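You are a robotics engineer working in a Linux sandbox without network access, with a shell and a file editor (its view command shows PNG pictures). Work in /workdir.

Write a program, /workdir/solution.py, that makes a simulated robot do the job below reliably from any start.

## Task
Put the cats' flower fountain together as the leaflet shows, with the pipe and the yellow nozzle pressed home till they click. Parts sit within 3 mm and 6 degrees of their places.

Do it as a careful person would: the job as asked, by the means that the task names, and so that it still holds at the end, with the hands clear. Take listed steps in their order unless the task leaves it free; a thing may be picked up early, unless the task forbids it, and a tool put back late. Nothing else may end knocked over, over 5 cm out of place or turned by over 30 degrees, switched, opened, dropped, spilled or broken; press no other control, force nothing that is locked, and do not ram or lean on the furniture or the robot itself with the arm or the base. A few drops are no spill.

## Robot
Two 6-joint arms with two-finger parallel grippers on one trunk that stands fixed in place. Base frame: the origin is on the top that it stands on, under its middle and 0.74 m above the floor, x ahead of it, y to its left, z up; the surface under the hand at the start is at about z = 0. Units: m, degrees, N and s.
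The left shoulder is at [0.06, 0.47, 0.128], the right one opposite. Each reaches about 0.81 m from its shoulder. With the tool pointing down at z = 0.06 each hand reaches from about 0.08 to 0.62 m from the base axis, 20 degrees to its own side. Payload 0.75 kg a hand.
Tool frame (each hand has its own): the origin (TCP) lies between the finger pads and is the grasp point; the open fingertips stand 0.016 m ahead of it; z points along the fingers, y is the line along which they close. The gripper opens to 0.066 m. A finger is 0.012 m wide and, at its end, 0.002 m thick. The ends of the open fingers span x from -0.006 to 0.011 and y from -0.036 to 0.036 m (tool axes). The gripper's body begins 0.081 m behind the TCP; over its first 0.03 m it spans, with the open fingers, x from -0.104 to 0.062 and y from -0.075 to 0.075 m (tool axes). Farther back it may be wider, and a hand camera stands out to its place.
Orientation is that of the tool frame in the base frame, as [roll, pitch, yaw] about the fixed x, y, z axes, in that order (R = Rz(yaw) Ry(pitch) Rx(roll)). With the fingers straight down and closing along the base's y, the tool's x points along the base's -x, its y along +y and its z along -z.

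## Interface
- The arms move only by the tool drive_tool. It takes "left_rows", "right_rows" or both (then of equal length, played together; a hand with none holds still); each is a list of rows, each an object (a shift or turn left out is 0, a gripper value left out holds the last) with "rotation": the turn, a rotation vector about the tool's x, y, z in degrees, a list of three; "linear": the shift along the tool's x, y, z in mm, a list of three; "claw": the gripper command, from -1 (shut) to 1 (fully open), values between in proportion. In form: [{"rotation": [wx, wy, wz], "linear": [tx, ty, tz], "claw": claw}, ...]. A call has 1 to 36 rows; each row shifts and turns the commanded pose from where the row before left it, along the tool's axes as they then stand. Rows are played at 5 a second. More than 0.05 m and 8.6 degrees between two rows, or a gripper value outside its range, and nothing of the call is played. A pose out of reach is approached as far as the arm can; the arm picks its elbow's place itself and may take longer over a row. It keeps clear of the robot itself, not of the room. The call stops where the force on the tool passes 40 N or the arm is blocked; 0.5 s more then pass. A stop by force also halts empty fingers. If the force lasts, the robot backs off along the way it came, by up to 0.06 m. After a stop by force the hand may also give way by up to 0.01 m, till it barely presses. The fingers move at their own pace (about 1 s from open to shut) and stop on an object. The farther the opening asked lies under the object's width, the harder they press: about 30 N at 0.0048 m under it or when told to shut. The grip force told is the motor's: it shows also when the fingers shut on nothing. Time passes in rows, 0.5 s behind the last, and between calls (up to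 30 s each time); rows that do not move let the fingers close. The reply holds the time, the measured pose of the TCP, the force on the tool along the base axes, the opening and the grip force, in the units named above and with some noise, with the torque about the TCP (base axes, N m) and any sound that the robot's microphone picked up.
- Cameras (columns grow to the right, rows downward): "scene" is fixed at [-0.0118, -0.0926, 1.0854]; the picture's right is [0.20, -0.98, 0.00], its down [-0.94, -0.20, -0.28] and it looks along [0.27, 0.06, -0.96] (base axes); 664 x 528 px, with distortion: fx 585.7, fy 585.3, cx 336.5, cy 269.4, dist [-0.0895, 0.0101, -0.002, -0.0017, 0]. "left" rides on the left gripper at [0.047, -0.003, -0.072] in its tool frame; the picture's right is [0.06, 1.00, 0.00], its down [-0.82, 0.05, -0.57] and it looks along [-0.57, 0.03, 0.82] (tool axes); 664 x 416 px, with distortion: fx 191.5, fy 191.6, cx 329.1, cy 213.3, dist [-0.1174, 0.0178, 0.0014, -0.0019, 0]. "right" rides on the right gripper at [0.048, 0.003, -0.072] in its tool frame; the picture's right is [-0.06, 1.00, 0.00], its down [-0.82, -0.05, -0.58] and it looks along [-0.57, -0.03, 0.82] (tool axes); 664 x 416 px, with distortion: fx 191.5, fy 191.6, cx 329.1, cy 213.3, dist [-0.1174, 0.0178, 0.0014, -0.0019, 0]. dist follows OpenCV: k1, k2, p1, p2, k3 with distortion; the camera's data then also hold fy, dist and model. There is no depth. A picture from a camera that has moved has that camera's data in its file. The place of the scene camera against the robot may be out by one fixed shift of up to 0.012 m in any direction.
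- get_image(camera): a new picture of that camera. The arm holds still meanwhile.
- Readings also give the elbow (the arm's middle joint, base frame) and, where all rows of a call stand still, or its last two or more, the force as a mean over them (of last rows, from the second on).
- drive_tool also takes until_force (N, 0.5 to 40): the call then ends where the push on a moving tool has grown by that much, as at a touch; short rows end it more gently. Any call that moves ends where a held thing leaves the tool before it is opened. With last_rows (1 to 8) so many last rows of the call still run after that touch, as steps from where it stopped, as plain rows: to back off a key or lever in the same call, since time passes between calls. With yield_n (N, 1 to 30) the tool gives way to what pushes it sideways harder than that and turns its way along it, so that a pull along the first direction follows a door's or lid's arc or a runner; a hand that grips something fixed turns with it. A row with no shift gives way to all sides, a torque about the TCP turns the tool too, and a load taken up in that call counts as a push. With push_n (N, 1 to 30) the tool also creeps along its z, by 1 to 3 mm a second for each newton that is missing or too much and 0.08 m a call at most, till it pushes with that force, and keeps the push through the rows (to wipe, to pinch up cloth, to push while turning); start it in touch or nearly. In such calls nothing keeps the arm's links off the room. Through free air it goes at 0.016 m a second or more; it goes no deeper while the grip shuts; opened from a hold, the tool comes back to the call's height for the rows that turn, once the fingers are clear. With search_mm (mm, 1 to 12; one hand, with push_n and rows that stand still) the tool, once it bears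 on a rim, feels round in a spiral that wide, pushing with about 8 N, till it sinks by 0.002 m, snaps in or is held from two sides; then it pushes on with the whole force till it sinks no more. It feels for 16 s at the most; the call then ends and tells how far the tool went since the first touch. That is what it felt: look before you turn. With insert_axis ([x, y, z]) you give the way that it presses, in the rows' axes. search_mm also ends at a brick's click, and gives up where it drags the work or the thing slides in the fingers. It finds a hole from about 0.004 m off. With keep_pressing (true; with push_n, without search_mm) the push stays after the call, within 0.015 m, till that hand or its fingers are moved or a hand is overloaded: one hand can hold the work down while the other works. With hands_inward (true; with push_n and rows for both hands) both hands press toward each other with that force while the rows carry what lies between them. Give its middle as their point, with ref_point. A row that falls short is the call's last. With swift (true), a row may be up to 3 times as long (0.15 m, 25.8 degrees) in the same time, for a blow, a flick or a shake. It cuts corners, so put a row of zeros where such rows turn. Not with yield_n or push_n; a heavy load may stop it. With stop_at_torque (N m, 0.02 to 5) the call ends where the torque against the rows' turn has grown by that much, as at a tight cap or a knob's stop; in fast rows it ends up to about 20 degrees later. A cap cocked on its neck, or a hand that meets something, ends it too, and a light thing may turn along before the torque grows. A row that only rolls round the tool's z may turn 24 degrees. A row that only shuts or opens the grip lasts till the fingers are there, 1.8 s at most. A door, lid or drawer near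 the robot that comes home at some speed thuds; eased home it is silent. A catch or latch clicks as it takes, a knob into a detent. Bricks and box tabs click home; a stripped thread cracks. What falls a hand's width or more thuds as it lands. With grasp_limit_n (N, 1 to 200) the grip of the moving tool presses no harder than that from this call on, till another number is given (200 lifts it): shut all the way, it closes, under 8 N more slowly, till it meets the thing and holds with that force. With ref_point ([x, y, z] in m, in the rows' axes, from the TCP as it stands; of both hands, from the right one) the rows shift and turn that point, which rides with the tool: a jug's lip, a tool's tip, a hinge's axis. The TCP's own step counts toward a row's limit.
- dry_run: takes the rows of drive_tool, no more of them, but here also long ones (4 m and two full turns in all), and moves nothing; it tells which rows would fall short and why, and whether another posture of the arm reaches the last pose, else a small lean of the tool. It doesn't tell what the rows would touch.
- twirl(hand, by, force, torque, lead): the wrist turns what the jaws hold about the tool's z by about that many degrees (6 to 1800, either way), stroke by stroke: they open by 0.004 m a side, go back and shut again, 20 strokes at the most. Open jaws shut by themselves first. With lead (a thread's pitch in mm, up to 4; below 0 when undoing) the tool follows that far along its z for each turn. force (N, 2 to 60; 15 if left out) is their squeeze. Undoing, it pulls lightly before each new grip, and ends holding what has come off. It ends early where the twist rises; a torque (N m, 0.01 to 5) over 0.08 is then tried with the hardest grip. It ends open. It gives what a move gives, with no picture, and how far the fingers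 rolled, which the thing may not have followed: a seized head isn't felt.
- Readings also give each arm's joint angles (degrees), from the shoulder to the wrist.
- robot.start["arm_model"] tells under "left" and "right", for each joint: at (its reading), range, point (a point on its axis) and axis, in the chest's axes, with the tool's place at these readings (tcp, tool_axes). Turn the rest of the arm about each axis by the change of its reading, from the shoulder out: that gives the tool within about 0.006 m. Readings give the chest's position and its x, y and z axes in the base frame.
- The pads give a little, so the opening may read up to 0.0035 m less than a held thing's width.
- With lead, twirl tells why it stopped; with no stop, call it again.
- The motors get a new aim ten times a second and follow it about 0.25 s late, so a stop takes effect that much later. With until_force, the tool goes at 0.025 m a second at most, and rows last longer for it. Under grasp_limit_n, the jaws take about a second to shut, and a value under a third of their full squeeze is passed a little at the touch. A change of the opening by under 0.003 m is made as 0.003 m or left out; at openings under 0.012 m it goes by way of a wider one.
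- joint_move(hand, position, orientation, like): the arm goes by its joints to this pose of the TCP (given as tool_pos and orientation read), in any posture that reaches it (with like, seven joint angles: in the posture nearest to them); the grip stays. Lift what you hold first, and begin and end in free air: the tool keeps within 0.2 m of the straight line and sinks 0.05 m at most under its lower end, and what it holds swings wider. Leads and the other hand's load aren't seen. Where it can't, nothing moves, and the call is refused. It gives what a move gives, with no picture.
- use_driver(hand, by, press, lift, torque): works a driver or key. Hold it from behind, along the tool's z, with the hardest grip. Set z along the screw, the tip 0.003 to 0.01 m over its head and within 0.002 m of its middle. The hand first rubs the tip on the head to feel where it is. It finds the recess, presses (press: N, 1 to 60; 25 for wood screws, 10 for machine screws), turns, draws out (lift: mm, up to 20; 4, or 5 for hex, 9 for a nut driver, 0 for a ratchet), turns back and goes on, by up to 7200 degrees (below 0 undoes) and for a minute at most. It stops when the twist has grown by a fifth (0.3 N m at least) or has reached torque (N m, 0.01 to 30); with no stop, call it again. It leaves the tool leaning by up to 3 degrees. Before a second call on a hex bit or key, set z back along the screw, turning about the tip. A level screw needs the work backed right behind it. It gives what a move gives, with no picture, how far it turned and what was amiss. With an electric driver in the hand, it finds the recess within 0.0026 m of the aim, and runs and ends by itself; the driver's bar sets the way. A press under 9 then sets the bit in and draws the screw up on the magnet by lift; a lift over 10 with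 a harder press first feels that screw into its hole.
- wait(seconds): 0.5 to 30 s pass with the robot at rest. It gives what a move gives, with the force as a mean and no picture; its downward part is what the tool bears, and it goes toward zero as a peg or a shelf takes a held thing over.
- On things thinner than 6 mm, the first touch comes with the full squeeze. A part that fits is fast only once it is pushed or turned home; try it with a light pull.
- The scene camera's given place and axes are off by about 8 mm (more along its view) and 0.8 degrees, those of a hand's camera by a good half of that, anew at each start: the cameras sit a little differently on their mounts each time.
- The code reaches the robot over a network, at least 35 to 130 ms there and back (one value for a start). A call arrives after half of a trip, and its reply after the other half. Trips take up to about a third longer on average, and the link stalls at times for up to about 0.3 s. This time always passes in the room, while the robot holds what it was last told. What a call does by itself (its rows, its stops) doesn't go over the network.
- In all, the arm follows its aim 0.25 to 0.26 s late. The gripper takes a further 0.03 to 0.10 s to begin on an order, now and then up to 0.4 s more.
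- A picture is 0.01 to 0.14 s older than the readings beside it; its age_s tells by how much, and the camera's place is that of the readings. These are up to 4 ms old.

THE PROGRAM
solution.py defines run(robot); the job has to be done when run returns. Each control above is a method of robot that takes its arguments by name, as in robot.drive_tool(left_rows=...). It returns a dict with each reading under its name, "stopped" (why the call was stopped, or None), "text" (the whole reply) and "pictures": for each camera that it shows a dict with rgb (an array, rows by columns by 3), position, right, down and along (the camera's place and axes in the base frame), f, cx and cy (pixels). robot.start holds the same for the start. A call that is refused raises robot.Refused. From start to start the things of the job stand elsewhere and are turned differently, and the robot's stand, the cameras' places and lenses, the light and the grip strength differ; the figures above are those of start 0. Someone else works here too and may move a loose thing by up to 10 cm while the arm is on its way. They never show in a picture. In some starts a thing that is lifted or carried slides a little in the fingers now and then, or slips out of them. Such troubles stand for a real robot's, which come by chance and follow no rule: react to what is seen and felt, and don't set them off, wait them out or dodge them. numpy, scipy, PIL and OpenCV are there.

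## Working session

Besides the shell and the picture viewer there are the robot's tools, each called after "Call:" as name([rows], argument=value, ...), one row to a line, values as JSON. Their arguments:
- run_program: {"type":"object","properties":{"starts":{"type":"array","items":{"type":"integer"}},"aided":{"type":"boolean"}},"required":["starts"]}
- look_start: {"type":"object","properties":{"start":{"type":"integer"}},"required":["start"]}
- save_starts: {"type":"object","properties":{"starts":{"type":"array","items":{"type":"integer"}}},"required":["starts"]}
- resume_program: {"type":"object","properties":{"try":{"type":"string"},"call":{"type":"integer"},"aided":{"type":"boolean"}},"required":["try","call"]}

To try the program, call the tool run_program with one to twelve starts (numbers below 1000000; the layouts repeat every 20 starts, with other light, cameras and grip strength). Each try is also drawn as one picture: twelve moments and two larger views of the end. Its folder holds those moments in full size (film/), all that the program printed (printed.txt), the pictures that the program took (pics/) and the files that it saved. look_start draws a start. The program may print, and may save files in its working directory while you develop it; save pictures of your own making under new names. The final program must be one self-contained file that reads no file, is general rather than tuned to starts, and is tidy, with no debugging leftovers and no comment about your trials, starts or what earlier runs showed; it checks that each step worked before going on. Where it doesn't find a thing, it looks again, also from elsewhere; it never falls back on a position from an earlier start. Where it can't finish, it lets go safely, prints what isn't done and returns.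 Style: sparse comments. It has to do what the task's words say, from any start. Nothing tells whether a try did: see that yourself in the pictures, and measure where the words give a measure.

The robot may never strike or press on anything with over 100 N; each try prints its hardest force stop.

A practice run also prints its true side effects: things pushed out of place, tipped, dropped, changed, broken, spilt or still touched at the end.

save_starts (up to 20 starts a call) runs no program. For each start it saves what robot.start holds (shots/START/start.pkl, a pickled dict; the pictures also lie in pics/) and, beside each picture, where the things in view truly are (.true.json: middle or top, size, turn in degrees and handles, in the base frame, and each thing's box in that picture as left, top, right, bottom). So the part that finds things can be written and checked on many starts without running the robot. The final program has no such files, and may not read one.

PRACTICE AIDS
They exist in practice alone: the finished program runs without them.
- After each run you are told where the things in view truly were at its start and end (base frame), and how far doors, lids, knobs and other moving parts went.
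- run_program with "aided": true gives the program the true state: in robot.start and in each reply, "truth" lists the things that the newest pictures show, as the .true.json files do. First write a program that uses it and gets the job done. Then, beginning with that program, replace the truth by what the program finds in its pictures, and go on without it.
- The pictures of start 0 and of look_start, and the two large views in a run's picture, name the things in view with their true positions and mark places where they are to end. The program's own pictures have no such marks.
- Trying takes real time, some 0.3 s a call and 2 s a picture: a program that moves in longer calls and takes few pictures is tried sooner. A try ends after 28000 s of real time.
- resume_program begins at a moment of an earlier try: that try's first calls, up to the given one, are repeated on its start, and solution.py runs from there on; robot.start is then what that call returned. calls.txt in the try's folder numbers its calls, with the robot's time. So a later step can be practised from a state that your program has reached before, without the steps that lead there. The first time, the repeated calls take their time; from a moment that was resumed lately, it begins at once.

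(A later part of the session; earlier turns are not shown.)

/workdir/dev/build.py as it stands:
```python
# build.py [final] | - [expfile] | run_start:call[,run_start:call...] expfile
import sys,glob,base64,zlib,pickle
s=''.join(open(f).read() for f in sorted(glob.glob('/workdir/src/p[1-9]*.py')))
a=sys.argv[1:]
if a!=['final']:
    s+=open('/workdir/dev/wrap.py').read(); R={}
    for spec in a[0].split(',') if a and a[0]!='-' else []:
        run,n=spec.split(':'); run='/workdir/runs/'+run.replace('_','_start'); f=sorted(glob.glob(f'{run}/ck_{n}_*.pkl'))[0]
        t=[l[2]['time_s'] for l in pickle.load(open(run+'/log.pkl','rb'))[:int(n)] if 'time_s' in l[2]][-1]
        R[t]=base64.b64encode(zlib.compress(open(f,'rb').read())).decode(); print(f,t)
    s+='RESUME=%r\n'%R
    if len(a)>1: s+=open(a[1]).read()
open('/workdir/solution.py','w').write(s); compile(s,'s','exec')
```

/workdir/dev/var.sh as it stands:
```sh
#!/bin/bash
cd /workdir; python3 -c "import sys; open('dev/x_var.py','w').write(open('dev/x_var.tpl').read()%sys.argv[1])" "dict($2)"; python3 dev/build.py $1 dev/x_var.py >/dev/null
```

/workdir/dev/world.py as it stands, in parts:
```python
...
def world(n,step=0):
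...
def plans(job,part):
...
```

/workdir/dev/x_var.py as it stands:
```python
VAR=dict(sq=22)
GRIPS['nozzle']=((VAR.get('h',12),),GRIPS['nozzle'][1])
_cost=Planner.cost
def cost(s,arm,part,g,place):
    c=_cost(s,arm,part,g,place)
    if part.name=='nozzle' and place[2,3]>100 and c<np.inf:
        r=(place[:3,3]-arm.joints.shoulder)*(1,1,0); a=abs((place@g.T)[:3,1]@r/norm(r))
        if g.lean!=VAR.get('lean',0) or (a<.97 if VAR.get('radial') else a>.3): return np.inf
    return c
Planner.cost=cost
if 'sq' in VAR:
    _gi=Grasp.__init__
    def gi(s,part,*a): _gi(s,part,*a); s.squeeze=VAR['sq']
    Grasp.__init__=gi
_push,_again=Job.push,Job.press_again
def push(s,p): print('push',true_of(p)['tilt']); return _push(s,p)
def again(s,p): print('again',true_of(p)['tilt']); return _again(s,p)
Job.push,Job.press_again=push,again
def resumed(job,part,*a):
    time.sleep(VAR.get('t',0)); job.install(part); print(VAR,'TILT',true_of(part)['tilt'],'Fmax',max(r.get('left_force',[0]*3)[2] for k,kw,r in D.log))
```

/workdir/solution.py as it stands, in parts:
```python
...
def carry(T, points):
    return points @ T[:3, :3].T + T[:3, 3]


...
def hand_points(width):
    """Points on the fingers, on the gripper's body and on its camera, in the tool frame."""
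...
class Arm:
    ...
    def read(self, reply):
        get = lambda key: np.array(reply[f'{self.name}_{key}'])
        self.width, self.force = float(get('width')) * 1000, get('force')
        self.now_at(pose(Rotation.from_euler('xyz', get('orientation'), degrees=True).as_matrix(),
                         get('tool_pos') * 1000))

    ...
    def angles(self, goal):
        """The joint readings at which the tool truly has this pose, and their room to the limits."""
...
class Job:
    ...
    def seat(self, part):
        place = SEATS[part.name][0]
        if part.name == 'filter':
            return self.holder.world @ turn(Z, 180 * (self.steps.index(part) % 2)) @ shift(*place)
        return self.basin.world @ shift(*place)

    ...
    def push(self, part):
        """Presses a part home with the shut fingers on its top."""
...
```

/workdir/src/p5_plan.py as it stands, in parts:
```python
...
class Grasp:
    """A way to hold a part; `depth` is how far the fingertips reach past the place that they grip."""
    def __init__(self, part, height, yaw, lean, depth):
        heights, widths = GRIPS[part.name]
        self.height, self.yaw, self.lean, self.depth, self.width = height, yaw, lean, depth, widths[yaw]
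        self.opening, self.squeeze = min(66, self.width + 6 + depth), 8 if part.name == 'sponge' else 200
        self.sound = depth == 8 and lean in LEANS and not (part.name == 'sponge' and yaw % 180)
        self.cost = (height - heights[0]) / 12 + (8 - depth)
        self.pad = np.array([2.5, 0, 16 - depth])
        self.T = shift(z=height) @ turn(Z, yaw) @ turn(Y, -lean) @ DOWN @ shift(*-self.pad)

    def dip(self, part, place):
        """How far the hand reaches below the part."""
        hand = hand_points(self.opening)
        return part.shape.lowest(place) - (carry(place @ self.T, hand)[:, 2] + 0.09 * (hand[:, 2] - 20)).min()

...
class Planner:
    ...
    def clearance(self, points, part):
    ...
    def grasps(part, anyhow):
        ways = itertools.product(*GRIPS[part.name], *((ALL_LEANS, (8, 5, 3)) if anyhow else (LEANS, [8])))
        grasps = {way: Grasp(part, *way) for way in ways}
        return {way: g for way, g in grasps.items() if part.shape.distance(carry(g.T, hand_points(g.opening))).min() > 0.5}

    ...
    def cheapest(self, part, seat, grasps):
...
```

Call:
resume_program(try="047_start327", call=403, aided=true)

```text
start 327: the program ran to its end; ended at 696 s after 47 calls; force stops 0; side effects: none; picture: runs/051_start327/film.png
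truly, at the start (base frame, m): fountain basin middle [0.331, 0.057, 0.043], turned -98.0 degrees; fountain pump middle [0.226, 0.439, 0.026], turned -91.0 degrees; intake sponge middle [0.224, 0.372, 0.02], turned -91.0 degrees; filter holder middle [0.35, -0.269, 0.019], turned -87.0 degrees; carbon filter middle [0.214, -0.208, 0.017], turned 3.0 degrees; carbon filter middle [0.221, -0.344, 0.017], turned 3.0 degrees; fountain cover middle [0.357, 0.372, 0.019], turned -91.0 degrees; fountain flower middle [0.227, 0.245, 0.014], turned -91.0 degrees; riser pipe middle [0.223, 0.312, 0.054], turned -91.0 degrees; yellow nozzle middle [0.326, 0.233, 0.014], turned -91.0 degrees; flower fountain tray middle [0.306, -0.271, 0.008], turned -87.0 degrees; flower fountain tray middle [0.309, 0.345, 0.013], turned -91.0 degrees; green shorts middle [0.314, 0.662, 0.036], its own corners (two of the hem, then the upper outer ends) [[0.354, 0.71, 0.005], [0.244, 0.691, 0.005], [0.227, 0.713, 0.03], [0.357, 0.753, 0.009]], the middle of its top edge [0.229, 0.67, 0.049], 19% lying open; clothes basket middle [0.305, 0.66, 0.043], turned -90.0 degrees
truly, at the end (base frame, m): fountain basin middle [0.331, 0.057, 0.043], turned -99.0 degrees; filter holder middle [0.332, 0.058, 0.068], turned -99.0 degrees; carbon filter middle [0.324, 0.002, 0.07], turned 81.0 degrees; carbon filter middle [0.34, 0.113, 0.07], turned 81.0 degrees; fountain cover middle [0.331, 0.058, 0.093], turned -99.0 degrees; fountain flower middle [0.331, 0.057, 0.116], turned -38.0 degrees; yellow nozzle middle [0.331, 0.057, 0.135], turned -96.0 degrees; flower fountain leaflet middle [0.575, 0.06, 0.133], turned -90.0 degrees; flower fountain tray middle [0.309, 0.345, 0.013], turned -91.0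 degrees; flower fountain tray middle [0.306, -0.271, 0.008], turned -87.0 degrees
{'sq': 22} TILT 2 Fmax 21.3
calls 450 t 696.1 cpu 7
```

```bash
cd /workdir && cp final_044.py solution.py; for r in 049 050 051; do echo $r; sed -n '/== insert/,$p' runs/${r}_start327/trace.txt | grep -v "^left\|^right" | sed -E 's/ (bas|pum|spo|pip|hol|fil|cov|flo)[:!][0-9./*]+(\([^)]*\))?//g; s/ +/ /g' | grep "^#.* F \|noz:\|^== p" | cut -c1-90 | head -24; done
```

```text
049
#433 t678.8 l 5 [ 338.4 62.0 151.5] F [ 6.9 -10.6 3.9] w20.9 
#434 t680.6 l 6 [ 338.6 61.8 149.9] F [-2.8 6.2 4.2] w20.9 
#435 t682.6 l 7 [ 339.1 61.8 149.3] F [ 4.6 -6.1 12.5] w20.9 
#436 t684.0 l 4 [ 338.1 63.1 149.2] F [-2.1 4.6 3.5] w20.9 
#437 t685.3 l 4 [ 337.8 63.3 149.1] F [-2.9 7.3 6.6] w20.9 
#438 t686.7 l 4 [ 338.0 63.0 149.1] F [-3.4 5.6 10.4] w20.9 
#439 t688.1 l 4 [ 338.4 62.5 149.0] F [ 0.0 0.7 15.3] w20.9 
#440 t689.5 l 4 [ 339.0 61.5 148.7] F [ 1.0 -1.4 19.8] w20.9 
#441 t690.9 l 4 [ 339.5 61.8 146.9] F [ 2.2 -1.6 21.8] w20.8 
#442 t692.2 l 4 [ 339.5 61.6 141.2] F [-1.4 3.5 19.7] w20.8 HEARD snap
#443 t693.6 l 4 [ 339.4 61.5 141.3] F [-0.7 2.6 -1.6] w20.8 
#446 t695.5 l 4 [ 339.5 61.5 141.3] F [-2.0 3.4 -1.6] w20.8 
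#447 t696.8 l 3 grip [ 339.8 61.5 141.4] F [-1.5 3.2 -0.8] w35.7 
#448 t699.0 l 8 [ 340.1 59.6 172.5] F [-6.7 10.7 -3.7] w35.7 
#449 LEFT noz:0.97/32/2.0(12.2 3.0 -1.2 y0.0 t3/2)
#450 LEFT noz:0.97/32/0.7(12.0 2.9 -0.9 y0.0 t4/2)
050
#433 t682.2 l 5 [ 334.4 61.0 151.3] F [ 1.4 -0.2 2.4] w20.9 
#434 t683.8 l 5 [ 334.8 60.2 150.0] F [ 1.1 -0.5 3.9] w20.9 
#435 t685.6 l 6 [ 334.9 59.6 149.1] F [ 0.5 0.4 6.4] w20.9 
#436 t687.8 l 8 [ 335.2 58.6 148.3] F [-0.6 0.9 7.0] w20.9 
#437 t690.4 l 10 [ 336.0 58.0 148.1] F [-0.9 0.8 8.8] w20.9 
#438 t691.7 l 4 [ 332.7 63.3 147.5] F [ 1.1 0.7 4.1] w20.9 
#439 t693.1 l 4 [ 332.2 61.9 147.2] F [ 0.7 -1.2 9.3] w20.9 
#440 t694.5 l 4 [ 333.2 60.3 147.0] F [ 0.8 -2.5 11.4] w20.9 
#441 t695.9 l 4 [ 334.0 60.3 146.5] F [ 0.7 -1.2 15.2] w20.9 
#442 t697.2 l 4 [ 334.1 59.8 146.2] F [-0.8 1.0 18.1] w20.9 
#443 t698.6 l 4 [ 333.8 60.0 145.9] F [-2.1 4.3 16.4] w20.9 
#444 t700.0 l 4 [ 334.0 60.3 142.4] F [-0.2 -0.7 19.0] w20.9 HEARD snap
#445 t701.4 l 4 [ 334.4 60.1 142.1] F [ 0.2 0.5 -1.6] w20.9 
#446 LEFT noz:0.94/24/0.5(12.8 2.0 0.3 y0.0 t1/1)
#448 t703.3 l 4 [ 334.5 60.1 142.2] F [ 0.9 -0.2 -0.7] w20.9 
#449 t704.7 l 3 grip [ 335.0 60.4 142.3] F [ 1.0 -0.4 -1.4] w35.9 
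#450 t706.9 l 8 [ 336.3 60.5 172.2] F [ 0.9 -0.8 -4.5] w35.9 
#451 LEFT noz:0.96/45/1.2(13.1 2.3 0.6 y0.0 t0/1)
#452 LEFT noz:0.94/45/0.8(13.0 2.5 0.7 y0.0 t1/1)
051
#432 t674.9 l 5 [ 336.8 61.4 154.2] F [ 2.0 -4.0 3.6] w20.9 
#433 t676.3 l 4 [ 336.9 61.2 152.6] F [ 2.9 -6.8 2.2] w20.9 
#434 t677.9 l 5 [ 337.0 60.8 151.0] F [-2.0 2.8 2.4] w20.9 
#435 t679.6 l 6 [ 337.4 60.7 150.1] F [ 0.4 0.1 7.4] w20.9 
#436 t681.0 l 4 [ 335.8 62.8 150.6] F [-5.9 7.6 1.4] w20.9 
#437 t682.4 l 4 [ 335.9 62.8 150.5] F [-3.5 4.7 5.9] w20.9 
#438 t683.8 l 4 [ 336.5 61.7 149.5] F [-3.7 6.8 7.2] w20.9 
#439 t685.2 l 4 [ 337.1 60.8 149.2] F [ 2.5 -3.5 15.3] w20.9 
#440 t686.5 l 4 [ 337.4 60.8 148.3] F [ 2.6 -3.7 19.0] w20.9 
#441 t687.9 l 4 [ 337.7 60.7 147.6] F [ 3.7 -4.2 21.3] w20.8 
#442 t689.3 l 4 [ 337.0 61.4 142.1] F [-3.7 5.3 15.3] w20.8 HEARD snap
#443 t690.7 l 4 [ 336.8 61.5 142.1] F [-1.4 3.5 -3.6] w20.8 
#446 t692.5 l 4 [ 336.8 61.6 142.3] F [-1.7 2.7 -3.0] w20.8 
#447 t693.9 l 3 grip [ 337.2 61.8 142.4] F [ 0.5 -0.7 -1.1] w35.7 
#448 t696.1 l 8 [ 337.5 61.0 175.4] F [-8.3 10.8 -4.6] w35.7 
#449 LEFT noz:0.96/34/0.9(12.0 2.0 -0.5 y0.0 t1/2)
#450 LEFT noz:0.97/32/0.5(12.0 1.9 -0.6 y0.0 t1/2)
```

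```bash
cd /workdir && bash dev/var.sh 047_327:403 "radial=1,sq=19"
```

```text
(no output)
```

Call:
resume_program(try="047_start327", call=403, aided=true)

```text
start 327: the program ran to its end; ended at 756 s after 86 calls; force stops 0; side effects: none; picture: runs/052_start327/film.png
truly, at the start (base frame, m): fountain basin middle [0.331, 0.057, 0.043], turned -98.0 degrees; fountain pump middle [0.226, 0.439, 0.026], turned -91.0 degrees; intake sponge middle [0.224, 0.372, 0.02], turned -91.0 degrees; filter holder middle [0.35, -0.269, 0.019], turned -87.0 degrees; carbon filter middle [0.214, -0.208, 0.017], turned 3.0 degrees; carbon filter middle [0.221, -0.344, 0.017], turned 3.0 degrees; fountain cover middle [0.357, 0.372, 0.019], turned -91.0 degrees; fountain flower middle [0.227, 0.245, 0.014], turned -91.0 degrees; riser pipe middle [0.223, 0.312, 0.054], turned -91.0 degrees; yellow nozzle middle [0.326, 0.233, 0.014], turned -91.0 degrees; flower fountain tray middle [0.306, -0.271, 0.008], turned -87.0 degrees; flower fountain tray middle [0.309, 0.345, 0.013], turned -91.0 degrees; green shorts middle [0.314, 0.662, 0.036], its own corners (two of the hem, then the upper outer ends) [[0.354, 0.71, 0.005], [0.244, 0.691, 0.005], [0.227, 0.713, 0.03], [0.357, 0.753, 0.009]], the middle of its top edge [0.229, 0.67, 0.049], 19% lying open; clothes basket middle [0.305, 0.66, 0.043], turned -90.0 degrees
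truly, at the end (base frame, m): fountain basin middle [0.331, 0.057, 0.043], turned -99.0 degrees; carbon filter middle [0.324, 0.001, 0.07], turned 81.0 degrees; carbon filter middle [0.341, 0.112, 0.07], turned 81.0 degrees; fountain cover middle [0.332, 0.056, 0.093], turned -99.0 degrees; fountain flower middle [0.332, 0.056, 0.116], turned -38.0 degrees; riser pipe middle [0.331, 0.056, 0.085], turned -100.0 degrees; yellow nozzle middle [0.331, 0.056, 0.138], turned -23.0 degrees; flower fountain leaflet middle [0.575, 0.06, 0.133], turned -90.0 degrees; flower fountain tray middle [0.306, -0.271, 0.008], turned -87.0 degrees; flower fountain tray middle [0.309, 0.345, 0.013], turned -91.0 degrees
again 2
push 2

    arm, touch = self.planner.presser(part)
                 ~~~~~~~~~~~~~~~~~~~~^^^^^^
  File "solution.py", line 1311, in presser
    picks = {(arm, touch): self.cost(arm, part, touch, part.world) + self.dislike(arm, part, touch)
                           ~~~~~~~~~^^^^^^^^^^^^^^^^^^^^^^^^^^^^^^
  File "solution.py", line 2056, in cost
    if g.lean!=VAR.get('lean',0) or (a<.97 if VAR.get('radial') else a>.3): return np.inf
       ^^^^^^
AttributeError: 'Touch' object has no attribute 'lean'

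calls 489 t 755.7 cpu 10
```

```bash
cd /workdir && bash dev/var.sh 047_327:403 "lean=30,sq=19"
```

```text
(no output)
```

Call:
resume_program(try="047_start327", call=403, aided=true)

```text
start 327: the program ran to its end; ended at 706 s after 49 calls; force stops 0; side effects: none; picture: runs/053_start327/film.png
truly, at the start (base frame, m): fountain basin middle [0.331, 0.057, 0.043], turned -98.0 degrees; fountain pump middle [0.226, 0.439, 0.026], turned -91.0 degrees; intake sponge middle [0.224, 0.372, 0.02], turned -91.0 degrees; filter holder middle [0.35, -0.269, 0.019], turned -87.0 degrees; carbon filter middle [0.214, -0.208, 0.017], turned 3.0 degrees; carbon filter middle [0.221, -0.344, 0.017], turned 3.0 degrees; fountain cover middle [0.357, 0.372, 0.019], turned -91.0 degrees; fountain flower middle [0.227, 0.245, 0.014], turned -91.0 degrees; riser pipe middle [0.223, 0.312, 0.054], turned -91.0 degrees; yellow nozzle middle [0.326, 0.233, 0.014], turned -91.0 degrees; flower fountain tray middle [0.306, -0.271, 0.008], turned -87.0 degrees; flower fountain tray middle [0.309, 0.345, 0.013], turned -91.0 degrees; green shorts middle [0.314, 0.662, 0.036], its own corners (two of the hem, then the upper outer ends) [[0.354, 0.71, 0.005], [0.244, 0.691, 0.005], [0.227, 0.713, 0.03], [0.357, 0.753, 0.009]], the middle of its top edge [0.229, 0.67, 0.049], 19% lying open; clothes basket middle [0.305, 0.66, 0.043], turned -90.0 degrees
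truly, at the end (base frame, m): fountain basin middle [0.331, 0.057, 0.043], turned -99.0 degrees; carbon filter middle [0.323, 0.002, 0.07], turned 81.0 degrees; carbon filter middle [0.34, 0.113, 0.07], turned 81.0 degrees; fountain cover middle [0.331, 0.058, 0.093], turned -99.0 degrees; fountain flower middle [0.331, 0.057, 0.116], turned -38.0 degrees; yellow nozzle middle [0.331, 0.057, 0.135], turned -3.0 degrees; flower fountain leaflet middle [0.575, 0.06, 0.133], turned -90.0 degrees; flower fountain tray middle [0.306, -0.271, 0.008], turned -87.0 degrees; flower fountain tray middle [0.309, 0.345, 0.013], turned -91.0 degrees
{'lean': 30, 'sq': 19} TILT 0 Fmax 20.6
calls 452 t 705.8 cpu 8
```

```bash
cd /workdir && bash dev/var.sh 047_327:403 "sq=19"
```

```text
(no output)
```

Call:
resume_program(try="047_start327", call=403, aided=true)

```text
start 327: the program ran to its end; ended at 750 s after 82 calls; force stops 0; side effects: none; picture: runs/054_start327/film.png
truly, at the start (base frame, m): fountain basin middle [0.331, 0.057, 0.043], turned -98.0 degrees; fountain pump middle [0.226, 0.439, 0.026], turned -91.0 degrees; intake sponge middle [0.224, 0.372, 0.02], turned -91.0 degrees; filter holder middle [0.35, -0.269, 0.019], turned -87.0 degrees; carbon filter middle [0.214, -0.208, 0.017], turned 3.0 degrees; carbon filter middle [0.221, -0.344, 0.017], turned 3.0 degrees; fountain cover middle [0.357, 0.372, 0.019], turned -91.0 degrees; fountain flower middle [0.227, 0.245, 0.014], turned -91.0 degrees; riser pipe middle [0.223, 0.312, 0.054], turned -91.0 degrees; yellow nozzle middle [0.326, 0.233, 0.014], turned -91.0 degrees; flower fountain tray middle [0.306, -0.271, 0.008], turned -87.0 degrees; flower fountain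 tray middle [0.309, 0.345, 0.013], turned -91.0 degrees; green shorts middle [0.314, 0.662, 0.036], its own corners (two of the hem, then the upper outer ends) [[0.354, 0.71, 0.005], [0.244, 0.691, 0.005], [0.227, 0.713, 0.03], [0.357, 0.753, 0.009]], the middle of its top edge [0.229, 0.67, 0.049], 19% lying open; clothes basket middle [0.305, 0.66, 0.043], turned -90.0 degrees
truly, at the end (base frame, m): fountain basin middle [0.331, 0.057, 0.043], turned -99.0 degrees; filter holder middle [0.331, 0.057, 0.068], turned -99.0 degrees; carbon filter middle [0.323, 0.002, 0.07], turned 81.0 degrees; fountain cover middle [0.331, 0.057, 0.093], turned -99.0 degrees; fountain flower middle [0.331, 0.056, 0.116], turned -38.0 degrees; riser pipe middle [0.331, 0.057, 0.085], turned -101.0 degrees; yellow nozzle middle [0.331, 0.056, 0.139], turned -98.0 degrees; flower fountain leaflet middle [0.575, 0.06, 0.133], turned -90.0 degrees; flower fountain tray middle [0.306, -0.271, 0.008], turned -87.0 degrees; flower fountain tray middle [0.309, 0.345, 0.013], turned -91.0 degrees
again 5
push 4

    arm, touch = self.planner.presser(part)
                 ~~~~~~~~~~~~~~~~~~~~^^^^^^
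  File "solution.py", line 1311, in presser
    picks = {(arm, touch): self.cost(arm, part, touch, part.world) + self.dislike(arm, part, touch)
                           ~~~~~~~~~^^^^^^^^^^^^^^^^^^^^^^^^^^^^^^
  File "solution.py", line 2056, in cost
    if g.lean!=VAR.get('lean',0) or (a<.97 if VAR.get('radial') else a>.3): return np.inf
       ^^^^^^
AttributeError: 'Touch' object has no attribute 'lean'

calls 485 t 749.5 cpu 11
```

```bash
cd /workdir && cp final_044.py solution.py
```

```text
(no output)
```

```bash
cd /workdir && cmp solution.py final_044.py
python3 - <<'P'
p='src/p5_plan.py'; s=open(p).read()
old='''        self.cost = (height - heights[0]) / 12 + (8 - depth)
'''
new='''        # Leaning fingers keep the short nozzle upright under a push.
        self.cost = (height - heights[0]) / 12 + (8 - depth) + 5 * (part.name == 'nozzle' and abs(lean) < 30)
'''
assert old in s; open(p,'w').write(s.replace(old,new))
P
sed -i "s/if part.name=='nozzle' and place\[2,3\]>100 and c<np.inf:/if part.name=='nozzle' and place[2,3]>100 and c<np.inf and hasattr(g,'lean') and 'lean' in VAR:/" dev/x_var.tpl
cd dev && cat > z12.py <<'P'
from world import *
for n in range(20):
    job=world(n,8)
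    if not job: print(n,'?'); continue
    p=job.steps[8]; c=job.planner.cheapest(p,job.seat(p),job.planner.grasps(p,False)); arm,g=c[1:3]
    print(n,'%.1f'%c[0],plans(job,p),'gap %.0f'%job.planner.clearance(carry(p.world@g.T,hand_points(g.opening)),p),'room %.0f'%arm.angles(p.world@g.T)[1],'dip %.1f'%g.dip(p,p.world))
P
python3 z12.py
```

```text
0 7.1  | l(12,330,30,8)>SEAT gap 9 room 44 dip -1.9
1 7.1  | l(12,330,30,8)>SEAT gap 9 room 46 dip -1.9
2 7.2  | l(12,330,30,8)>SEAT gap 9 room 39 dip -1.9
3 7.1  | l(12,330,30,8)>SEAT gap 9 room 43 dip -1.9
4 8.0  | l(12,330,38,8)>SEAT gap 9 room 38 dip -1.8
5 7.1  | l(12,345,30,8)>SEAT gap 9 room 37 dip -1.9
6 7.3  | l(12,330,30,8)>SEAT gap 9 room 49 dip -1.9
7 7.2  | l(12,330,30,8)>SEAT gap 9 room 44 dip -1.9
8 7.1  | l(12,330,30,8)>SEAT gap 9 room 44 dip -1.9
9 7.1  | l(12,330,30,8)>SEAT gap 9 room 44 dip -1.9
10 7.1  | l(12,330,30,8)>SEAT gap 9 room 44 dip -1.9
11 9.2  | l(12,330,45,8)>SEAT gap 9 room 39 dip -2.0
12 7.0  | l(12,330,30,8)>SEAT gap 9 room 42 dip -1.9
13 7.1  | l(12,345,30,8)>SEAT gap 9 room 37 dip -1.9
14 8.0  | l(12,330,38,8)>SEAT gap 9 room 44 dip -1.8
15 8.0  | l(12,330,38,8)>SEAT gap 9 room 36 dip -1.8
16 7.2  | l(12,330,30,8)>SEAT gap 9 room 45 dip -1.9
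17 7.1  | l(12,345,30,8)>SEAT gap 9 room 37 dip -1.9
18 8.0  | l(12,330,38,8)>SEAT gap 9 room 36 dip -1.8
19 7.1  | l(12,330,30,8)>SEAT gap 9 room 44 dip -1.9
```

```bash
cd /workdir && cat dev/x_weak.py; cat > dev/x_weak21.py <<'P'
_gi=Grasp.__init__
def gi(s,part,*a):
    _gi(s,part,*a)
    if part.name=='nozzle': s.squeeze=21
Grasp.__init__=gi
P
python3 dev/build.py - dev/x_weak21.py && echo built
```

```text
# the held press gives up early, so that the fingertip push has to finish
_press=Arm.press
def press(s,start,enough,most=32):
    if s.load:
        _press(s,start,enough,D.rng.uniform(4,15)); say('== WEAK PRESS',enough())
    else: _press(s,start,enough,most)
Arm.press=press
_insert2=Job.insert
def insert(s,part,arm,cameras,attempt):
    ok=_insert2(s,part,arm,cameras,attempt)
    return ok or part.name=='nozzle' and s.depth(part)<7.5
Job.insert=insert
_wedged=Job.wedged
Job.wedged=lambda s,part:_wedged(s,part) or part.name=='nozzle' and part.state=='put' and s.depth(part)<8.5
built
```

Call:
run_program(starts=[261,262,265,266,267,268,269,270,272,279], aided=true)

```text
start 261: the program ran to its end; ended at 776 s after 468 calls; force stops 0; side effects: none; picture: runs/055_start261/film.png
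truly, at the start (base frame, m): fountain basin middle [0.28, -0.03, 0.043], turned -154.0 degrees; fountain pump middle [0.259, 0.357, 0.026], turned -90.0 degrees; intake sponge middle [0.259, 0.29, 0.02], turned -90.0 degrees; filter holder middle [0.391, -0.375, 0.019], turned -83.0 degrees; carbon filter middle [0.25, -0.325, 0.017], turned 7.0 degrees; carbon filter middle [0.268, -0.46, 0.017], turned 7.0 degrees; fountain cover middle [0.392, 0.292, 0.019], turned -90.0 degrees; fountain flower middle [0.263, 0.162, 0.014], turned -90.0 degrees; riser pipe middle [0.258, 0.23, 0.054], turned -90.0 degrees; yellow nozzle middle [0.363, 0.152, 0.014], turned -90.0 degrees; flower fountain tray middle [0.344, 0.264, 0.013], turned -90.0 degrees; flower fountain leaflet middle [0.614, 0.025, 0.133], turned -93.0 degrees; green shorts middle [0.364, 0.562, 0.036], its own corners (two of the hem, then the upper outer ends) [[0.404, 0.61, 0.005], [0.294, 0.591, 0.005], [0.277, 0.613, 0.03], [0.407, 0.653, 0.009]], the middle of its top edge [0.279, 0.57, 0.049], 19% lying open; flower fountain tray middle [0.346, -0.381, 0.008], turned -83.0 degrees; clothes basket middle [0.355, 0.56, 0.043], turned -90.0 degrees
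truly, at the end (base frame, m): fountain basin middle [0.28, -0.03, 0.043], turned -154.0 degrees; filter holder middle [0.28, -0.03, 0.068], turned 26.0 degrees; carbon filter middle [0.23, -0.054, 0.07], turned -154.0 degrees; fountain cover middle [0.28, -0.03, 0.093], turned -154.0 degrees; fountain flower middle [0.28, -0.03, 0.116], turned -34.0 degrees; yellow nozzle middle [0.28, -0.031, 0.135], turned -12.0 degrees; flower fountain tray middle [0.346, -0.381, 0.008], turned -83.0 degrees; green shorts middle [0.364, 0.562, 0.036], its own corners (two of the hem, then the upper outer ends) [[0.404, 0.61, 0.005], [0.294, 0.591, 0.005], [0.277, 0.613, 0.03], [0.407, 0.653, 0.009]], the middle of its top edge [0.279, 0.57, 0.049], 19% lying open; clothes basket middle [0.355, 0.56, 0.043], turned -90.0 degrees; flower fountain tray middle [0.344, 0.264, 0.013], turned -90.0 degrees
Trouble with the cover: the cover has slipped in the fingers.
Trouble with the cover: the cover has slipped in the fingers.
The fountain is put together.
calls 468 t 776.2 cpu 106

start 262: the program ran to its end; ended at 853 s after 509 calls; force stops 0; side effects: none; picture: runs/055_start262/film.png
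truly, at the start (base frame, m): fountain basin middle [0.356, -0.048, 0.043], turned -6.0 degrees; fountain pump middle [0.226, 0.331, 0.026], turned -78.0 degrees; intake sponge middle [0.241, 0.266, 0.02], turned -78.0 degrees; filter holder middle [0.407, -0.38, 0.019], turned -91.0 degrees; carbon filter middle [0.276, -0.309, 0.017], turned -1.0 degrees; carbon filter middle [0.273, -0.445, 0.017], turned -1.0 degrees; fountain cover middle [0.37, 0.297, 0.019], turned -78.0 degrees; fountain flower middle [0.272, 0.143, 0.014], turned -78.0 degrees; riser pipe middle [0.253, 0.207, 0.054], turned -78.0 degrees; yellow nozzle middle [0.372, 0.154, 0.014], turned -78.0 degrees; flower fountain tray middle [0.329, 0.259, 0.013], turned -78.0 degrees; flower fountain leaflet middle [0.625, -0.04, 0.133], turned -90.0 degrees; flower fountain tray middle [0.362, -0.379, 0.008], turned -91.0 degrees
truly, at the end (base frame, m): fountain basin middle [0.356, -0.048, 0.043], turned -6.0 degrees; filter holder middle [0.357, -0.047, 0.068], turned -6.0 degrees; carbon filter middle [0.3, -0.041, 0.07], turned -6.0 degrees; fountain cover middle [0.356, -0.047, 0.093], turned 174.0 degrees; fountain flower middle [0.356, -0.047, 0.116], turned -66.0 degrees; yellow nozzle middle [0.356, -0.047, 0.135], turned -13.0 degrees; green shorts middle [0.364, 0.562, 0.036], its own corners (two of the hem, then the upper outer ends) [[0.404, 0.61, 0.005], [0.294, 0.591, 0.005], [0.277, 0.613, 0.03], [0.407, 0.653, 0.009]], the middle of its top edge [0.279, 0.57, 0.049], 19% lying open; flower fountain tray middle [0.362, -0.379, 0.008], turned -91.0 degrees; clothes basket middle [0.355, 0.56, 0.043], turned -90.0 degrees; flower fountain tray middle [0.329, 0.259, 0.013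], turned -78.0 degrees
The fountain is put together.
calls 509 t 852.6 cpu 115

start 265: the program ran to its end; ended at 686 s after 442 calls; force stops 0; side effects: none; picture: runs/055_start265/film.png
truly, at the start (base frame, m): fountain basin middle [0.319, -0.053, 0.043], turned 92.0 degrees; fountain pump middle [0.27, 0.307, 0.026], turned -90.0 degrees; intake sponge middle [0.27, 0.24, 0.02], turned -90.0 degrees; filter holder middle [0.39, -0.356, 0.019], turned -95.0 degrees; carbon filter middle [0.263, -0.277, 0.017], turned -5.0 degrees; carbon filter middle [0.252, -0.413, 0.017], turned -5.0 degrees; fountain cover middle [0.403, 0.243, 0.019], turned -90.0 degrees; fountain flower middle [0.275, 0.113, 0.014], turned -90.0 degrees; riser pipe middle [0.27, 0.18, 0.054], turned -90.0 degrees; yellow nozzle middle [0.375, 0.103, 0.014], turned -90.0 degrees; flower fountain tray middle [0.355, 0.215, 0.013], turned -90.0 degrees; flower fountain leaflet middle [0.623, -0.071, 0.133], turned -90.0 degrees; green shorts middle [0.365, 0.512, 0.036], its own corners (two of the hem, then the upper outer ends) [[0.404, 0.56, 0.005], [0.294, 0.54, 0.005], [0.277, 0.563, 0.03], [0.407, 0.603, 0.009]], the middle of its top edge [0.279, 0.52, 0.049], 19% lying open; clothes basket middle [0.355, 0.51, 0.043], turned -90.0 degrees; flower fountain tray middle [0.345, -0.352, 0.008], turned -95.0 degrees
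truly, at the end (base frame, m): fountain basin middle [0.32, -0.053, 0.043], turned 92.0 degrees; carbon filter middle [0.318, 0.004, 0.07], turned -88.0 degrees; carbon filter middle [0.322, -0.108, 0.07], turned 92.0 degrees; fountain cover middle [0.32, -0.052, 0.093], turned -88.0 degrees; fountain flower middle [0.32, -0.053, 0.116], turned -87.0 degrees; yellow nozzle middle [0.32, -0.053, 0.135], turned -47.0 degrees; green shorts middle [0.365, 0.512, 0.036], its own corners (two of the hem, then the upper outer ends) [[0.404, 0.56, 0.005], [0.294, 0.54, 0.005], [0.277, 0.563, 0.03], [0.407, 0.603, 0.009]], the middle of its top edge [0.279, 0.52, 0.049], 19% lying open; clothes basket middle [0.355, 0.51, 0.043], turned -90.0 degrees; flower fountain tray middle [0.345, -0.352, 0.008], turned -95.0 degrees; flower fountain tray middle [0.355, 0.215, 0.013], turned -90.0 degrees
The fountain is put together.
calls 442 t 686.2 cpu 90

start 266: the program ran to its end; ended at 734 s after 472 calls; force stops 0; side effects: none; picture: runs/055_start266/film.png
truly, at the start (base frame, m): fountain basin middle [0.288, 0.061, 0.043], turned -99.0 degrees; fountain pump middle [0.265, 0.463, 0.026], turned -91.0 degrees; intake sponge middle [0.263, 0.396, 0.02], turned -91.0 degrees; filter holder middle [0.396, -0.271, 0.019], turned -86.0 degrees; carbon filter middle [0.258, -0.212, 0.017], turned 4.0 degrees; carbon filter middle [0.267, -0.348, 0.017], turned 4.0 degrees; fountain cover middle [0.396, 0.396, 0.019], turned -91.0 degrees; fountain flower middle [0.265, 0.269, 0.014], turned -91.0 degrees; riser pipe middle [0.262, 0.336, 0.054], turned -91.0 degrees; yellow nozzle middle [0.365, 0.257, 0.014], turned -91.0 degrees; flower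 fountain tray middle [0.351, -0.274, 0.008], turned -86.0 degrees; flower fountain tray middle [0.347, 0.369, 0.013], turned -91.0 degrees; green shorts middle [0.364, 0.662, 0.036], its own corners (two of the hem, then the upper outer ends) [[0.404, 0.71, 0.005], [0.294, 0.691, 0.005], [0.277, 0.713, 0.03], [0.407, 0.753, 0.009]], the middle of its top edge [0.279, 0.67, 0.049], 19% lying open; clothes basket middle [0.355, 0.66, 0.043], turned -90.0 degrees
truly, at the end (base frame, m): fountain basin middle [0.288, 0.061, 0.043], turned -99.0 degrees; filter holder middle [0.289, 0.062, 0.068], turned -99.0 degrees; carbon filter middle [0.281, 0.006, 0.07], turned 81.0 degrees; carbon filter middle [0.298, 0.117, 0.07], turned 81.0 degrees; fountain cover middle [0.289, 0.061, 0.093], turned -99.0 degrees; fountain flower middle [0.289, 0.061, 0.116], turned -38.0 degrees; yellow nozzle middle [0.289, 0.061, 0.135], turned -19.0 degrees; flower fountain tray middle [0.347, 0.369, 0.013], turned -91.0 degrees; flower fountain tray middle [0.351, -0.274, 0.008], turned -86.0 degrees; green shorts middle [0.364, 0.662, 0.036], its own corners (two of the hem, then the upper outer ends) [[0.404, 0.71, 0.005], [0.294, 0.691, 0.005], [0.277, 0.713, 0.03], [0.407, 0.753, 0.009]], the middle of its top edge [0.279, 0.67, 0.049], 19% lying open; clothes basket middle [0.355, 0.66, 0.043], turned -90.0 degrees
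The fountain is put together.
calls 472 t 733.5 cpu 92

start 267: the program ran to its end; ended at 817 s after 509 calls; force stops 0; side effects: none; picture: runs/055_start267/film.png
truly, at the start (base frame, m): fountain basin middle [0.331, 0.057, 0.043], turned -98.0 degrees; fountain pump middle [0.226, 0.439, 0.026], turned -91.0 degrees; intake sponge middle [0.224, 0.372, 0.02], turned -91.0 degrees; filter holder middle [0.35, -0.269, 0.019], turned -87.0 degrees; carbon filter middle [0.214, -0.208, 0.017], turned 3.0 degrees; carbon filter middle [0.221, -0.344, 0.017], turned 3.0 degrees; fountain cover middle [0.357, 0.372, 0.019], turned -91.0 degrees; fountain flower middle [0.227, 0.245, 0.014], turned -91.0 degrees; riser pipe middle [0.223, 0.312, 0.054], turned -91.0 degrees; yellow nozzle middle [0.326, 0.233, 0.014], turned -91.0 degrees; flower fountain tray middle [0.306, -0.271, 0.008], turned -87.0 degrees; flower fountain tray middle [0.309, 0.345, 0.013], turned -91.0 degrees; green shorts middle [0.314, 0.662, 0.036], its own corners (two of the hem, then the upper outer ends) [[0.354, 0.71, 0.005], [0.244, 0.691, 0.005], [0.227, 0.713, 0.03], [0.357, 0.753, 0.009]], the middle of its top edge [0.229, 0.67, 0.049], 19% lying open; clothes basket middle [0.305, 0.66, 0.043], turned -90.0 degrees
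truly, at the end (base frame, m): fountain basin middle [0.331, 0.057, 0.043], turned -99.0 degrees; filter holder middle [0.331, 0.058, 0.068], turned -98.0 degrees; carbon filter middle [0.323, 0.003, 0.07], turned 82.0 degrees; carbon filter middle [0.34, 0.113, 0.07], turned 82.0 degrees; fountain cover middle [0.331, 0.057, 0.093], turned -99.0 degrees; fountain flower middle [0.331, 0.057, 0.116], turned -38.0 degrees; yellow nozzle middle [0.331, 0.057, 0.135], turned -4.0 degrees; flower fountain tray middle [0.309, 0.345, 0.013], turned -91.0 degrees; flower fountain tray middle [0.306, -0.271, 0.008], turned -87.0 degrees; green shorts middle [0.314, 0.662, 0.036], its own corners (two of the hem, then the upper outer ends) [[0.354, 0.71, 0.005], [0.244, 0.691, 0.005], [0.227, 0.713, 0.03], [0.357, 0.753, 0.009]], the middle of its top edge [0.229, 0.67, 0.049], 19% lying open; clothes basket middle [0.305, 0.66, 0.043], turned -90.0 degrees
The fountain is put together.
calls 509 t 817.4 cpu 96

start 268: the program ran to its end; ended at 867 s after 520 calls; force stops 0; side effects: none; picture: runs/055_start268/film.png
truly, at the start (base frame, m): fountain basin middle [0.372, -0.029, 0.043], turned -1.0 degrees; fountain pump middle [0.27, 0.357, 0.026], turned -90.0 degrees; intake sponge middle [0.27, 0.29, 0.02], turned -90.0 degrees; filter holder middle [0.401, -0.35, 0.019], turned -89.0 degrees; carbon filter middle [0.267, -0.285, 0.017], turned 1.0 degrees; carbon filter middle [0.27, -0.421, 0.017], turned 1.0 degrees; fountain cover middle [0.403, 0.293, 0.019], turned -90.0 degrees; fountain flower middle [0.275, 0.163, 0.014], turned -90.0 degrees; riser pipe middle [0.27, 0.23, 0.054], turned -90.0 degrees; yellow nozzle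 middle [0.375, 0.153, 0.014], turned -90.0 degrees; flower fountain tray middle [0.355, 0.265, 0.013], turned -90.0 degrees; flower fountain leaflet middle [0.622, 0.005, 0.133], turned -89.0 degrees; green shorts middle [0.365, 0.562, 0.036], its own corners (two of the hem, then the upper outer ends) [[0.404, 0.61, 0.005], [0.294, 0.59, 0.005], [0.277, 0.613, 0.03], [0.407, 0.653, 0.009]], the middle of its top edge [0.279, 0.57, 0.049], 19% lying open; clothes basket middle [0.355, 0.56, 0.043], turned -90.0 degrees; flower fountain tray middle [0.356, -0.351, 0.008], turned -89.0 degrees
truly, at the end (base frame, m): fountain basin middle [0.372, -0.029, 0.043], turned -1.0 degrees; filter holder middle [0.371, -0.029, 0.068], turned -1.0 degrees; carbon filter middle [0.315, -0.029, 0.07], turned -1.0 degrees; fountain cover middle [0.371, -0.029, 0.093], turned -1.0 degrees; fountain flower middle [0.371, -0.029, 0.116], turned -64.0 degrees; yellow nozzle middle [0.372, -0.029, 0.135], turned -11.0 degrees; green shorts middle [0.365, 0.562, 0.036], its own corners (two of the hem, then the upper outer ends) [[0.404, 0.61, 0.005], [0.294, 0.59, 0.005], [0.277, 0.613, 0.03], [0.407, 0.653, 0.009]], the middle of its top edge [0.279, 0.57, 0.049], 19% lying open; clothes basket middle [0.355, 0.56, 0.043], turned -90.0 degrees; flower fountain tray middle [0.356, -0.351, 0.008], turned -89.0 degrees; flower fountain tray middle [0.355, 0.265, 0.013], turned -90.0 degrees
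Trouble with the pump: the pump is not where it was.
The fountain is put together.
calls 520 t 866.8 cpu 122

start 269: the program ran to its end; ended at 917 s after 548 calls; force stops 0; side effects: none; picture: runs/055_start269/film.png
truly, at the start (base frame, m): fountain basin middle [0.292, -0.045, 0.043], turned 38.0 degrees; fountain pump middle [0.28, 0.367, 0.026], turned -94.0 degrees; intake sponge middle [0.275, 0.3, 0.02], turned -94.0 degrees; filter holder middle [0.398, -0.376, 0.019], turned -94.0 degrees; carbon filter middle [0.27, -0.3, 0.017], turned -4.0 degrees; carbon filter middle [0.26, -0.435, 0.017], turned -4.0 degrees; fountain cover middle [0.408, 0.295, 0.019], turned -94.0 degrees; fountain flower middle [0.273, 0.173, 0.014], turned -94.0 degrees; riser pipe middle [0.272, 0.24, 0.054], turned -94.0 degrees; yellow nozzle middle [0.372, 0.157, 0.014], turned -94.0 degrees; flower fountain tray middle [0.359, 0.27, 0.013], turned -94.0 degrees; flower fountain leaflet middle [0.625, -0.04, 0.133], turned -90.0 degrees; flower fountain tray middle [0.353, -0.373, 0.008], turned -94.0 degrees; green shorts middle [0.365, 0.562, 0.036], its own corners (two of the hem, then the upper outer ends) [[0.404, 0.61, 0.005], [0.294, 0.59, 0.005], [0.277, 0.613, 0.03], [0.407, 0.653, 0.009]], the middle of its top edge [0.279, 0.57, 0.049], 19% lying open; clothes basket middle [0.355, 0.56, 0.043], turned -90.0 degrees
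truly, at the end (base frame, m): fountain basin middle [0.292, -0.045, 0.043], turned 38.0 degrees; carbon filter middle [0.246, -0.08, 0.07], turned 38.0 degrees; carbon filter middle [0.335, -0.01, 0.07], turned -142.0 degrees; fountain cover middle [0.291, -0.045, 0.093], turned -142.0 degrees; fountain flower middle [0.291, -0.046, 0.116], turned 158.0 degrees; yellow nozzle middle [0.291, -0.046, 0.135], turned 177.0 degrees; flower fountain tray middle [0.353, -0.373, 0.008], turned -94.0 degrees; green shorts middle [0.365, 0.562, 0.036], its own corners (two of the hem, then the upper outer ends) [[0.404, 0.61, 0.005], [0.294, 0.59, 0.005], [0.277, 0.613, 0.03], [0.407, 0.653, 0.009]], the middle of its top edge [0.279, 0.57, 0.049], 19% lying open; clothes basket middle [0.355, 0.56, 0.043], turned -90.0 degrees; flower fountain tray middle [0.359, 0.27, 0.013], turned -94.0 degrees
The fountain is put together.
calls 548 t 916.6 cpu 120

start 270: the program ran to its end; ended at 773 s after 460 calls; force stops 0; side effects: none; picture: runs/055_start270/film.png
truly, at the start (base frame, m): fountain basin middle [0.304, -0.022, 0.043], turned 84.0 degrees; fountain pump middle [0.27, 0.357, 0.026], turned -90.0 degrees; intake sponge middle [0.27, 0.29, 0.02], turned -90.0 degrees; filter holder middle [0.402, -0.316, 0.019], turned -86.0 degrees; carbon filter middle [0.265, -0.257, 0.017], turned 4.0 degrees; carbon filter middle [0.274, -0.392, 0.017], turned 4.0 degrees; fountain cover middle [0.403, 0.293, 0.019], turned -90.0 degrees; fountain flower middle [0.275, 0.163, 0.014], turned -90.0 degrees; riser pipe middle [0.27, 0.23, 0.054], turned -90.0 degrees; yellow nozzle middle [0.375, 0.153, 0.014], turned -90.0 degrees; flower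 fountain tray middle [0.355, 0.265, 0.013], turned -90.0 degrees; flower fountain leaflet middle [0.625, -0.04, 0.133], turned -90.0 degrees; flower fountain tray middle [0.357, -0.319, 0.008], turned -86.0 degrees; green shorts middle [0.365, 0.562, 0.036], its own corners (two of the hem, then the upper outer ends) [[0.404, 0.61, 0.005], [0.294, 0.59, 0.005], [0.277, 0.613, 0.03], [0.407, 0.653, 0.009]], the middle of its top edge [0.279, 0.57, 0.049], 19% lying open; clothes basket middle [0.355, 0.56, 0.043], turned -90.0 degrees
truly, at the end (base frame, m): fountain basin middle [0.303, -0.015, 0.043], turned 85.0 degrees; carbon filter middle [0.309, 0.041, 0.07], turned -95.0 degrees; carbon filter middle [0.298, -0.07, 0.07], turned 85.0 degrees; fountain cover middle [0.304, -0.015, 0.093], turned -95.0 degrees; fountain flower middle [0.304, -0.015, 0.116], turned -35.0 degrees; yellow nozzle middle [0.304, -0.015, 0.135], turned -12.0 degrees; green shorts middle [0.365, 0.562, 0.036], its own corners (two of the hem, then the upper outer ends) [[0.404, 0.61, 0.005], [0.294, 0.59, 0.005], [0.277, 0.613, 0.03], [0.407, 0.653, 0.009]], the middle of its top edge [0.279, 0.57, 0.049], 19% lying open; clothes basket middle [0.355, 0.56, 0.043], turned -90.0 degrees; flower fountain tray middle [0.357, -0.319, 0.008], turned -86.0 degrees; flower fountain tray middle [0.355, 0.265, 0.013], turned -90.0 degrees
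The fountain is put together.
calls 460 t 773.3 cpu 88

start 272: the program ran to its end; ended at 756 s after 469 calls; force stops 0; side effects: none; picture: runs/055_start272/film.png
truly, at the start (base frame, m): fountain basin middle [0.284, -0.047, 0.043], turned -112.0 degrees; fountain pump middle [0.271, 0.337, 0.026], turned -89.0 degrees; intake sponge middle [0.272, 0.27, 0.02], turned -89.0 degrees; filter holder middle [0.395, -0.357, 0.019], turned -91.0 degrees; carbon filter middle [0.263, -0.287, 0.017], turned -1.0 degrees; carbon filter middle [0.261, -0.423, 0.017], turned -1.0 degrees; fountain cover middle [0.405, 0.276, 0.019], turned -89.0 degrees; fountain flower middle [0.28, 0.143, 0.014], turned -89.0 degrees; riser pipe middle [0.273, 0.21, 0.054], turned -89.0 degrees; yellow nozzle middle [0.38, 0.135, 0.014], turned -89.0 degrees; flower fountain leaflet middle [0.625, -0.017, 0.133], turned -90.0 degrees; flower fountain tray middle [0.358, 0.247, 0.013], turned -89.0 degrees; flower fountain tray middle [0.35, -0.356, 0.008], turned -91.0 degrees
truly, at the end (base frame, m): fountain basin middle [0.284, -0.047, 0.043], turned -112.0 degrees; filter holder middle [0.285, -0.046, 0.068], turned -112.0 degrees; carbon filter middle [0.305, 0.005, 0.07], turned 68.0 degrees; carbon filter middle [0.264, -0.098, 0.07], turned 68.0 degrees; fountain cover middle [0.284, -0.046, 0.093], turned -111.0 degrees; fountain flower middle [0.284, -0.047, 0.116], turned -54.0 degrees; yellow nozzle middle [0.284, -0.047, 0.135], turned -7.0 degrees; green shorts middle [0.365, 0.562, 0.036], its own corners (two of the hem, then the upper outer ends) [[0.404, 0.61, 0.005], [0.294, 0.59, 0.005], [0.277, 0.613, 0.03], [0.407, 0.653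, 0.009]], the middle of its top edge [0.279, 0.57, 0.049], 19% lying open; flower fountain tray middle [0.35, -0.356, 0.008], turned -91.0 degrees; clothes basket middle [0.355, 0.56, 0.043], turned -90.0 degrees; flower fountain tray middle [0.358, 0.247, 0.013], turned -89.0 degrees
The fountain is put together.
calls 469 t 755.8 cpu 93

start 279: the program ran to its end; ended at 843 s after 501 calls; force stops 0; side effects: none; picture: runs/055_start279/film.png
truly, at the start (base frame, m): fountain basin middle [0.3, -0.031, 0.043], turned 29.0 degrees; fountain pump middle [0.27, 0.357, 0.026], turned -90.0 degrees; intake sponge middle [0.27, 0.29, 0.02], turned -90.0 degrees; filter holder middle [0.4, -0.345, 0.019], turned -90.0 degrees; carbon filter middle [0.267, -0.277, 0.017], turned 0.0 degrees; carbon filter middle [0.267, -0.413, 0.017], turned 0.0 degrees; fountain cover middle [0.403, 0.293, 0.019], turned -90.0 degrees; fountain flower middle [0.275, 0.163, 0.014], turned -90.0 degrees; riser pipe middle [0.27, 0.23, 0.054], turned -90.0 degrees; yellow nozzle middle [0.375, 0.153, 0.014], turned -90.0 degrees; flower fountain tray middle [0.355, 0.265, 0.013], turned -90.0 degrees; flower fountain leaflet middle [0.618, -0.072, 0.133], turned -91.0 degrees; flower fountain tray middle [0.355, -0.345, 0.008], turned -90.0 degrees; green shorts middle [0.365, 0.562, 0.036], its own corners (two of the hem, then the upper outer ends) [[0.404, 0.61, 0.005], [0.294, 0.59, 0.005], [0.277, 0.613, 0.03], [0.407, 0.653, 0.009]], the middle of its top edge [0.279, 0.57, 0.049], 19% lying open; clothes basket middle [0.355, 0.56, 0.043], turned -90.0 degrees
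truly, at the end (base frame, m): fountain basin middle [0.3, -0.031, 0.043], turned 29.0 degrees; filter holder middle [0.3, -0.03, 0.068], turned 29.0 degrees; carbon filter middle [0.251, -0.058, 0.07], turned 29.0 degrees; fountain cover middle [0.299, -0.03, 0.093], turned -151.0 degrees; fountain flower middle [0.299, -0.03, 0.116], turned -91.0 degrees; yellow nozzle middle [0.299, -0.03, 0.135], turned -22.0 degrees; green shorts middle [0.365, 0.562, 0.036], its own corners (two of the hem, then the upper outer ends) [[0.404, 0.61, 0.005], [0.294, 0.59, 0.005], [0.277, 0.613, 0.03], [0.407, 0.653, 0.009]], the middle of its top edge [0.279, 0.57, 0.049], 19% lying open; clothes basket middle [0.355, 0.56, 0.043], turned -90.0 degrees; flower fountain tray middle [0.355, -0.345, 0.008], turned -90.0 degrees; flower fountain tray middle [0.355, 0.265, 0.013], turned -90.0 degrees
The fountain is put together.
calls 501 t 843.2 cpu 112
```

```bash
cd /workdir && python3 dev/build.py final && cp solution.py final_056.py && python3 dev/noz.py '055*' && python3 dev/end.py '055_*'; grep -c "== push\|== press_again" runs/055_*/trace.txt
```

```text
055_start261 l lean -31.3 roll  -2.6 F 17.0 q4    0 q5   44 q6    4 pipe [0] 2222222|1111
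055_start262 l lean -28.1 roll  -4.9 F 15.0 q4   -2 q5   54 q6   14 pipe [0] 0000000|0000
055_start265 l lean -29.3 roll  -1.7 F 22.1 q4   -2 q5   51 q6    8 pipe [0] 0000011|1111
055_start266 r lean -29.4 roll   2.9 F 20.3 q4    5 q5   50 q6   -4 pipe [0] 112222222|111
055_start267 l lean -27.3 roll   3.0 F 21.3 q4   -6 q5   45 q6    5 pipe [0] 0110000|1111
055_start268 l lean -30.1 roll   5.0 F 19.8 q4   -2 q5   50 q6   -6 pipe [0] 0111111|2222
055_start269 l lean -30.4 roll  -0.6 F 15.0 q4   23 q5   58 q6  -48 pipe [0] 555555555|111
055_start270 l lean -31.2 roll  -3.5 F 21.7 q4    6 q5   45 q6   -4 pipe [0] 0111100|0000
055_start272 l lean -31.7 roll  -1.1 F 18.2 q4   -0 q5   46 q6    3 pipe [0] 1111100|1111
055_start279 r lean -27.9 roll  -1.1 F 20.8 q4   -5 q5   45 q6    8 pipe [0] 110000000|111
055_start261 snaps 2 
055_start262 snaps 2 
055_start265 snaps 2 
055_start266 snaps 2 
055_start267 snaps 2 
055_start268 snaps 2 
055_start269 snaps 2 
055_start270 snaps 2 
055_start272 snaps 2 
055_start279 snaps 2 
runs/055_start261/trace.txt:0
runs/055_start262/trace.txt:1
runs/055_start265/trace.txt:0
runs/055_start266/trace.txt:1
runs/055_start267/trace.txt:0
runs/055_start268/trace.txt:0
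runs/055_start269/trace.txt:1
runs/055_start270/trace.txt:0
runs/055_start272/trace.txt:0
runs/055_start279/trace.txt:2
```

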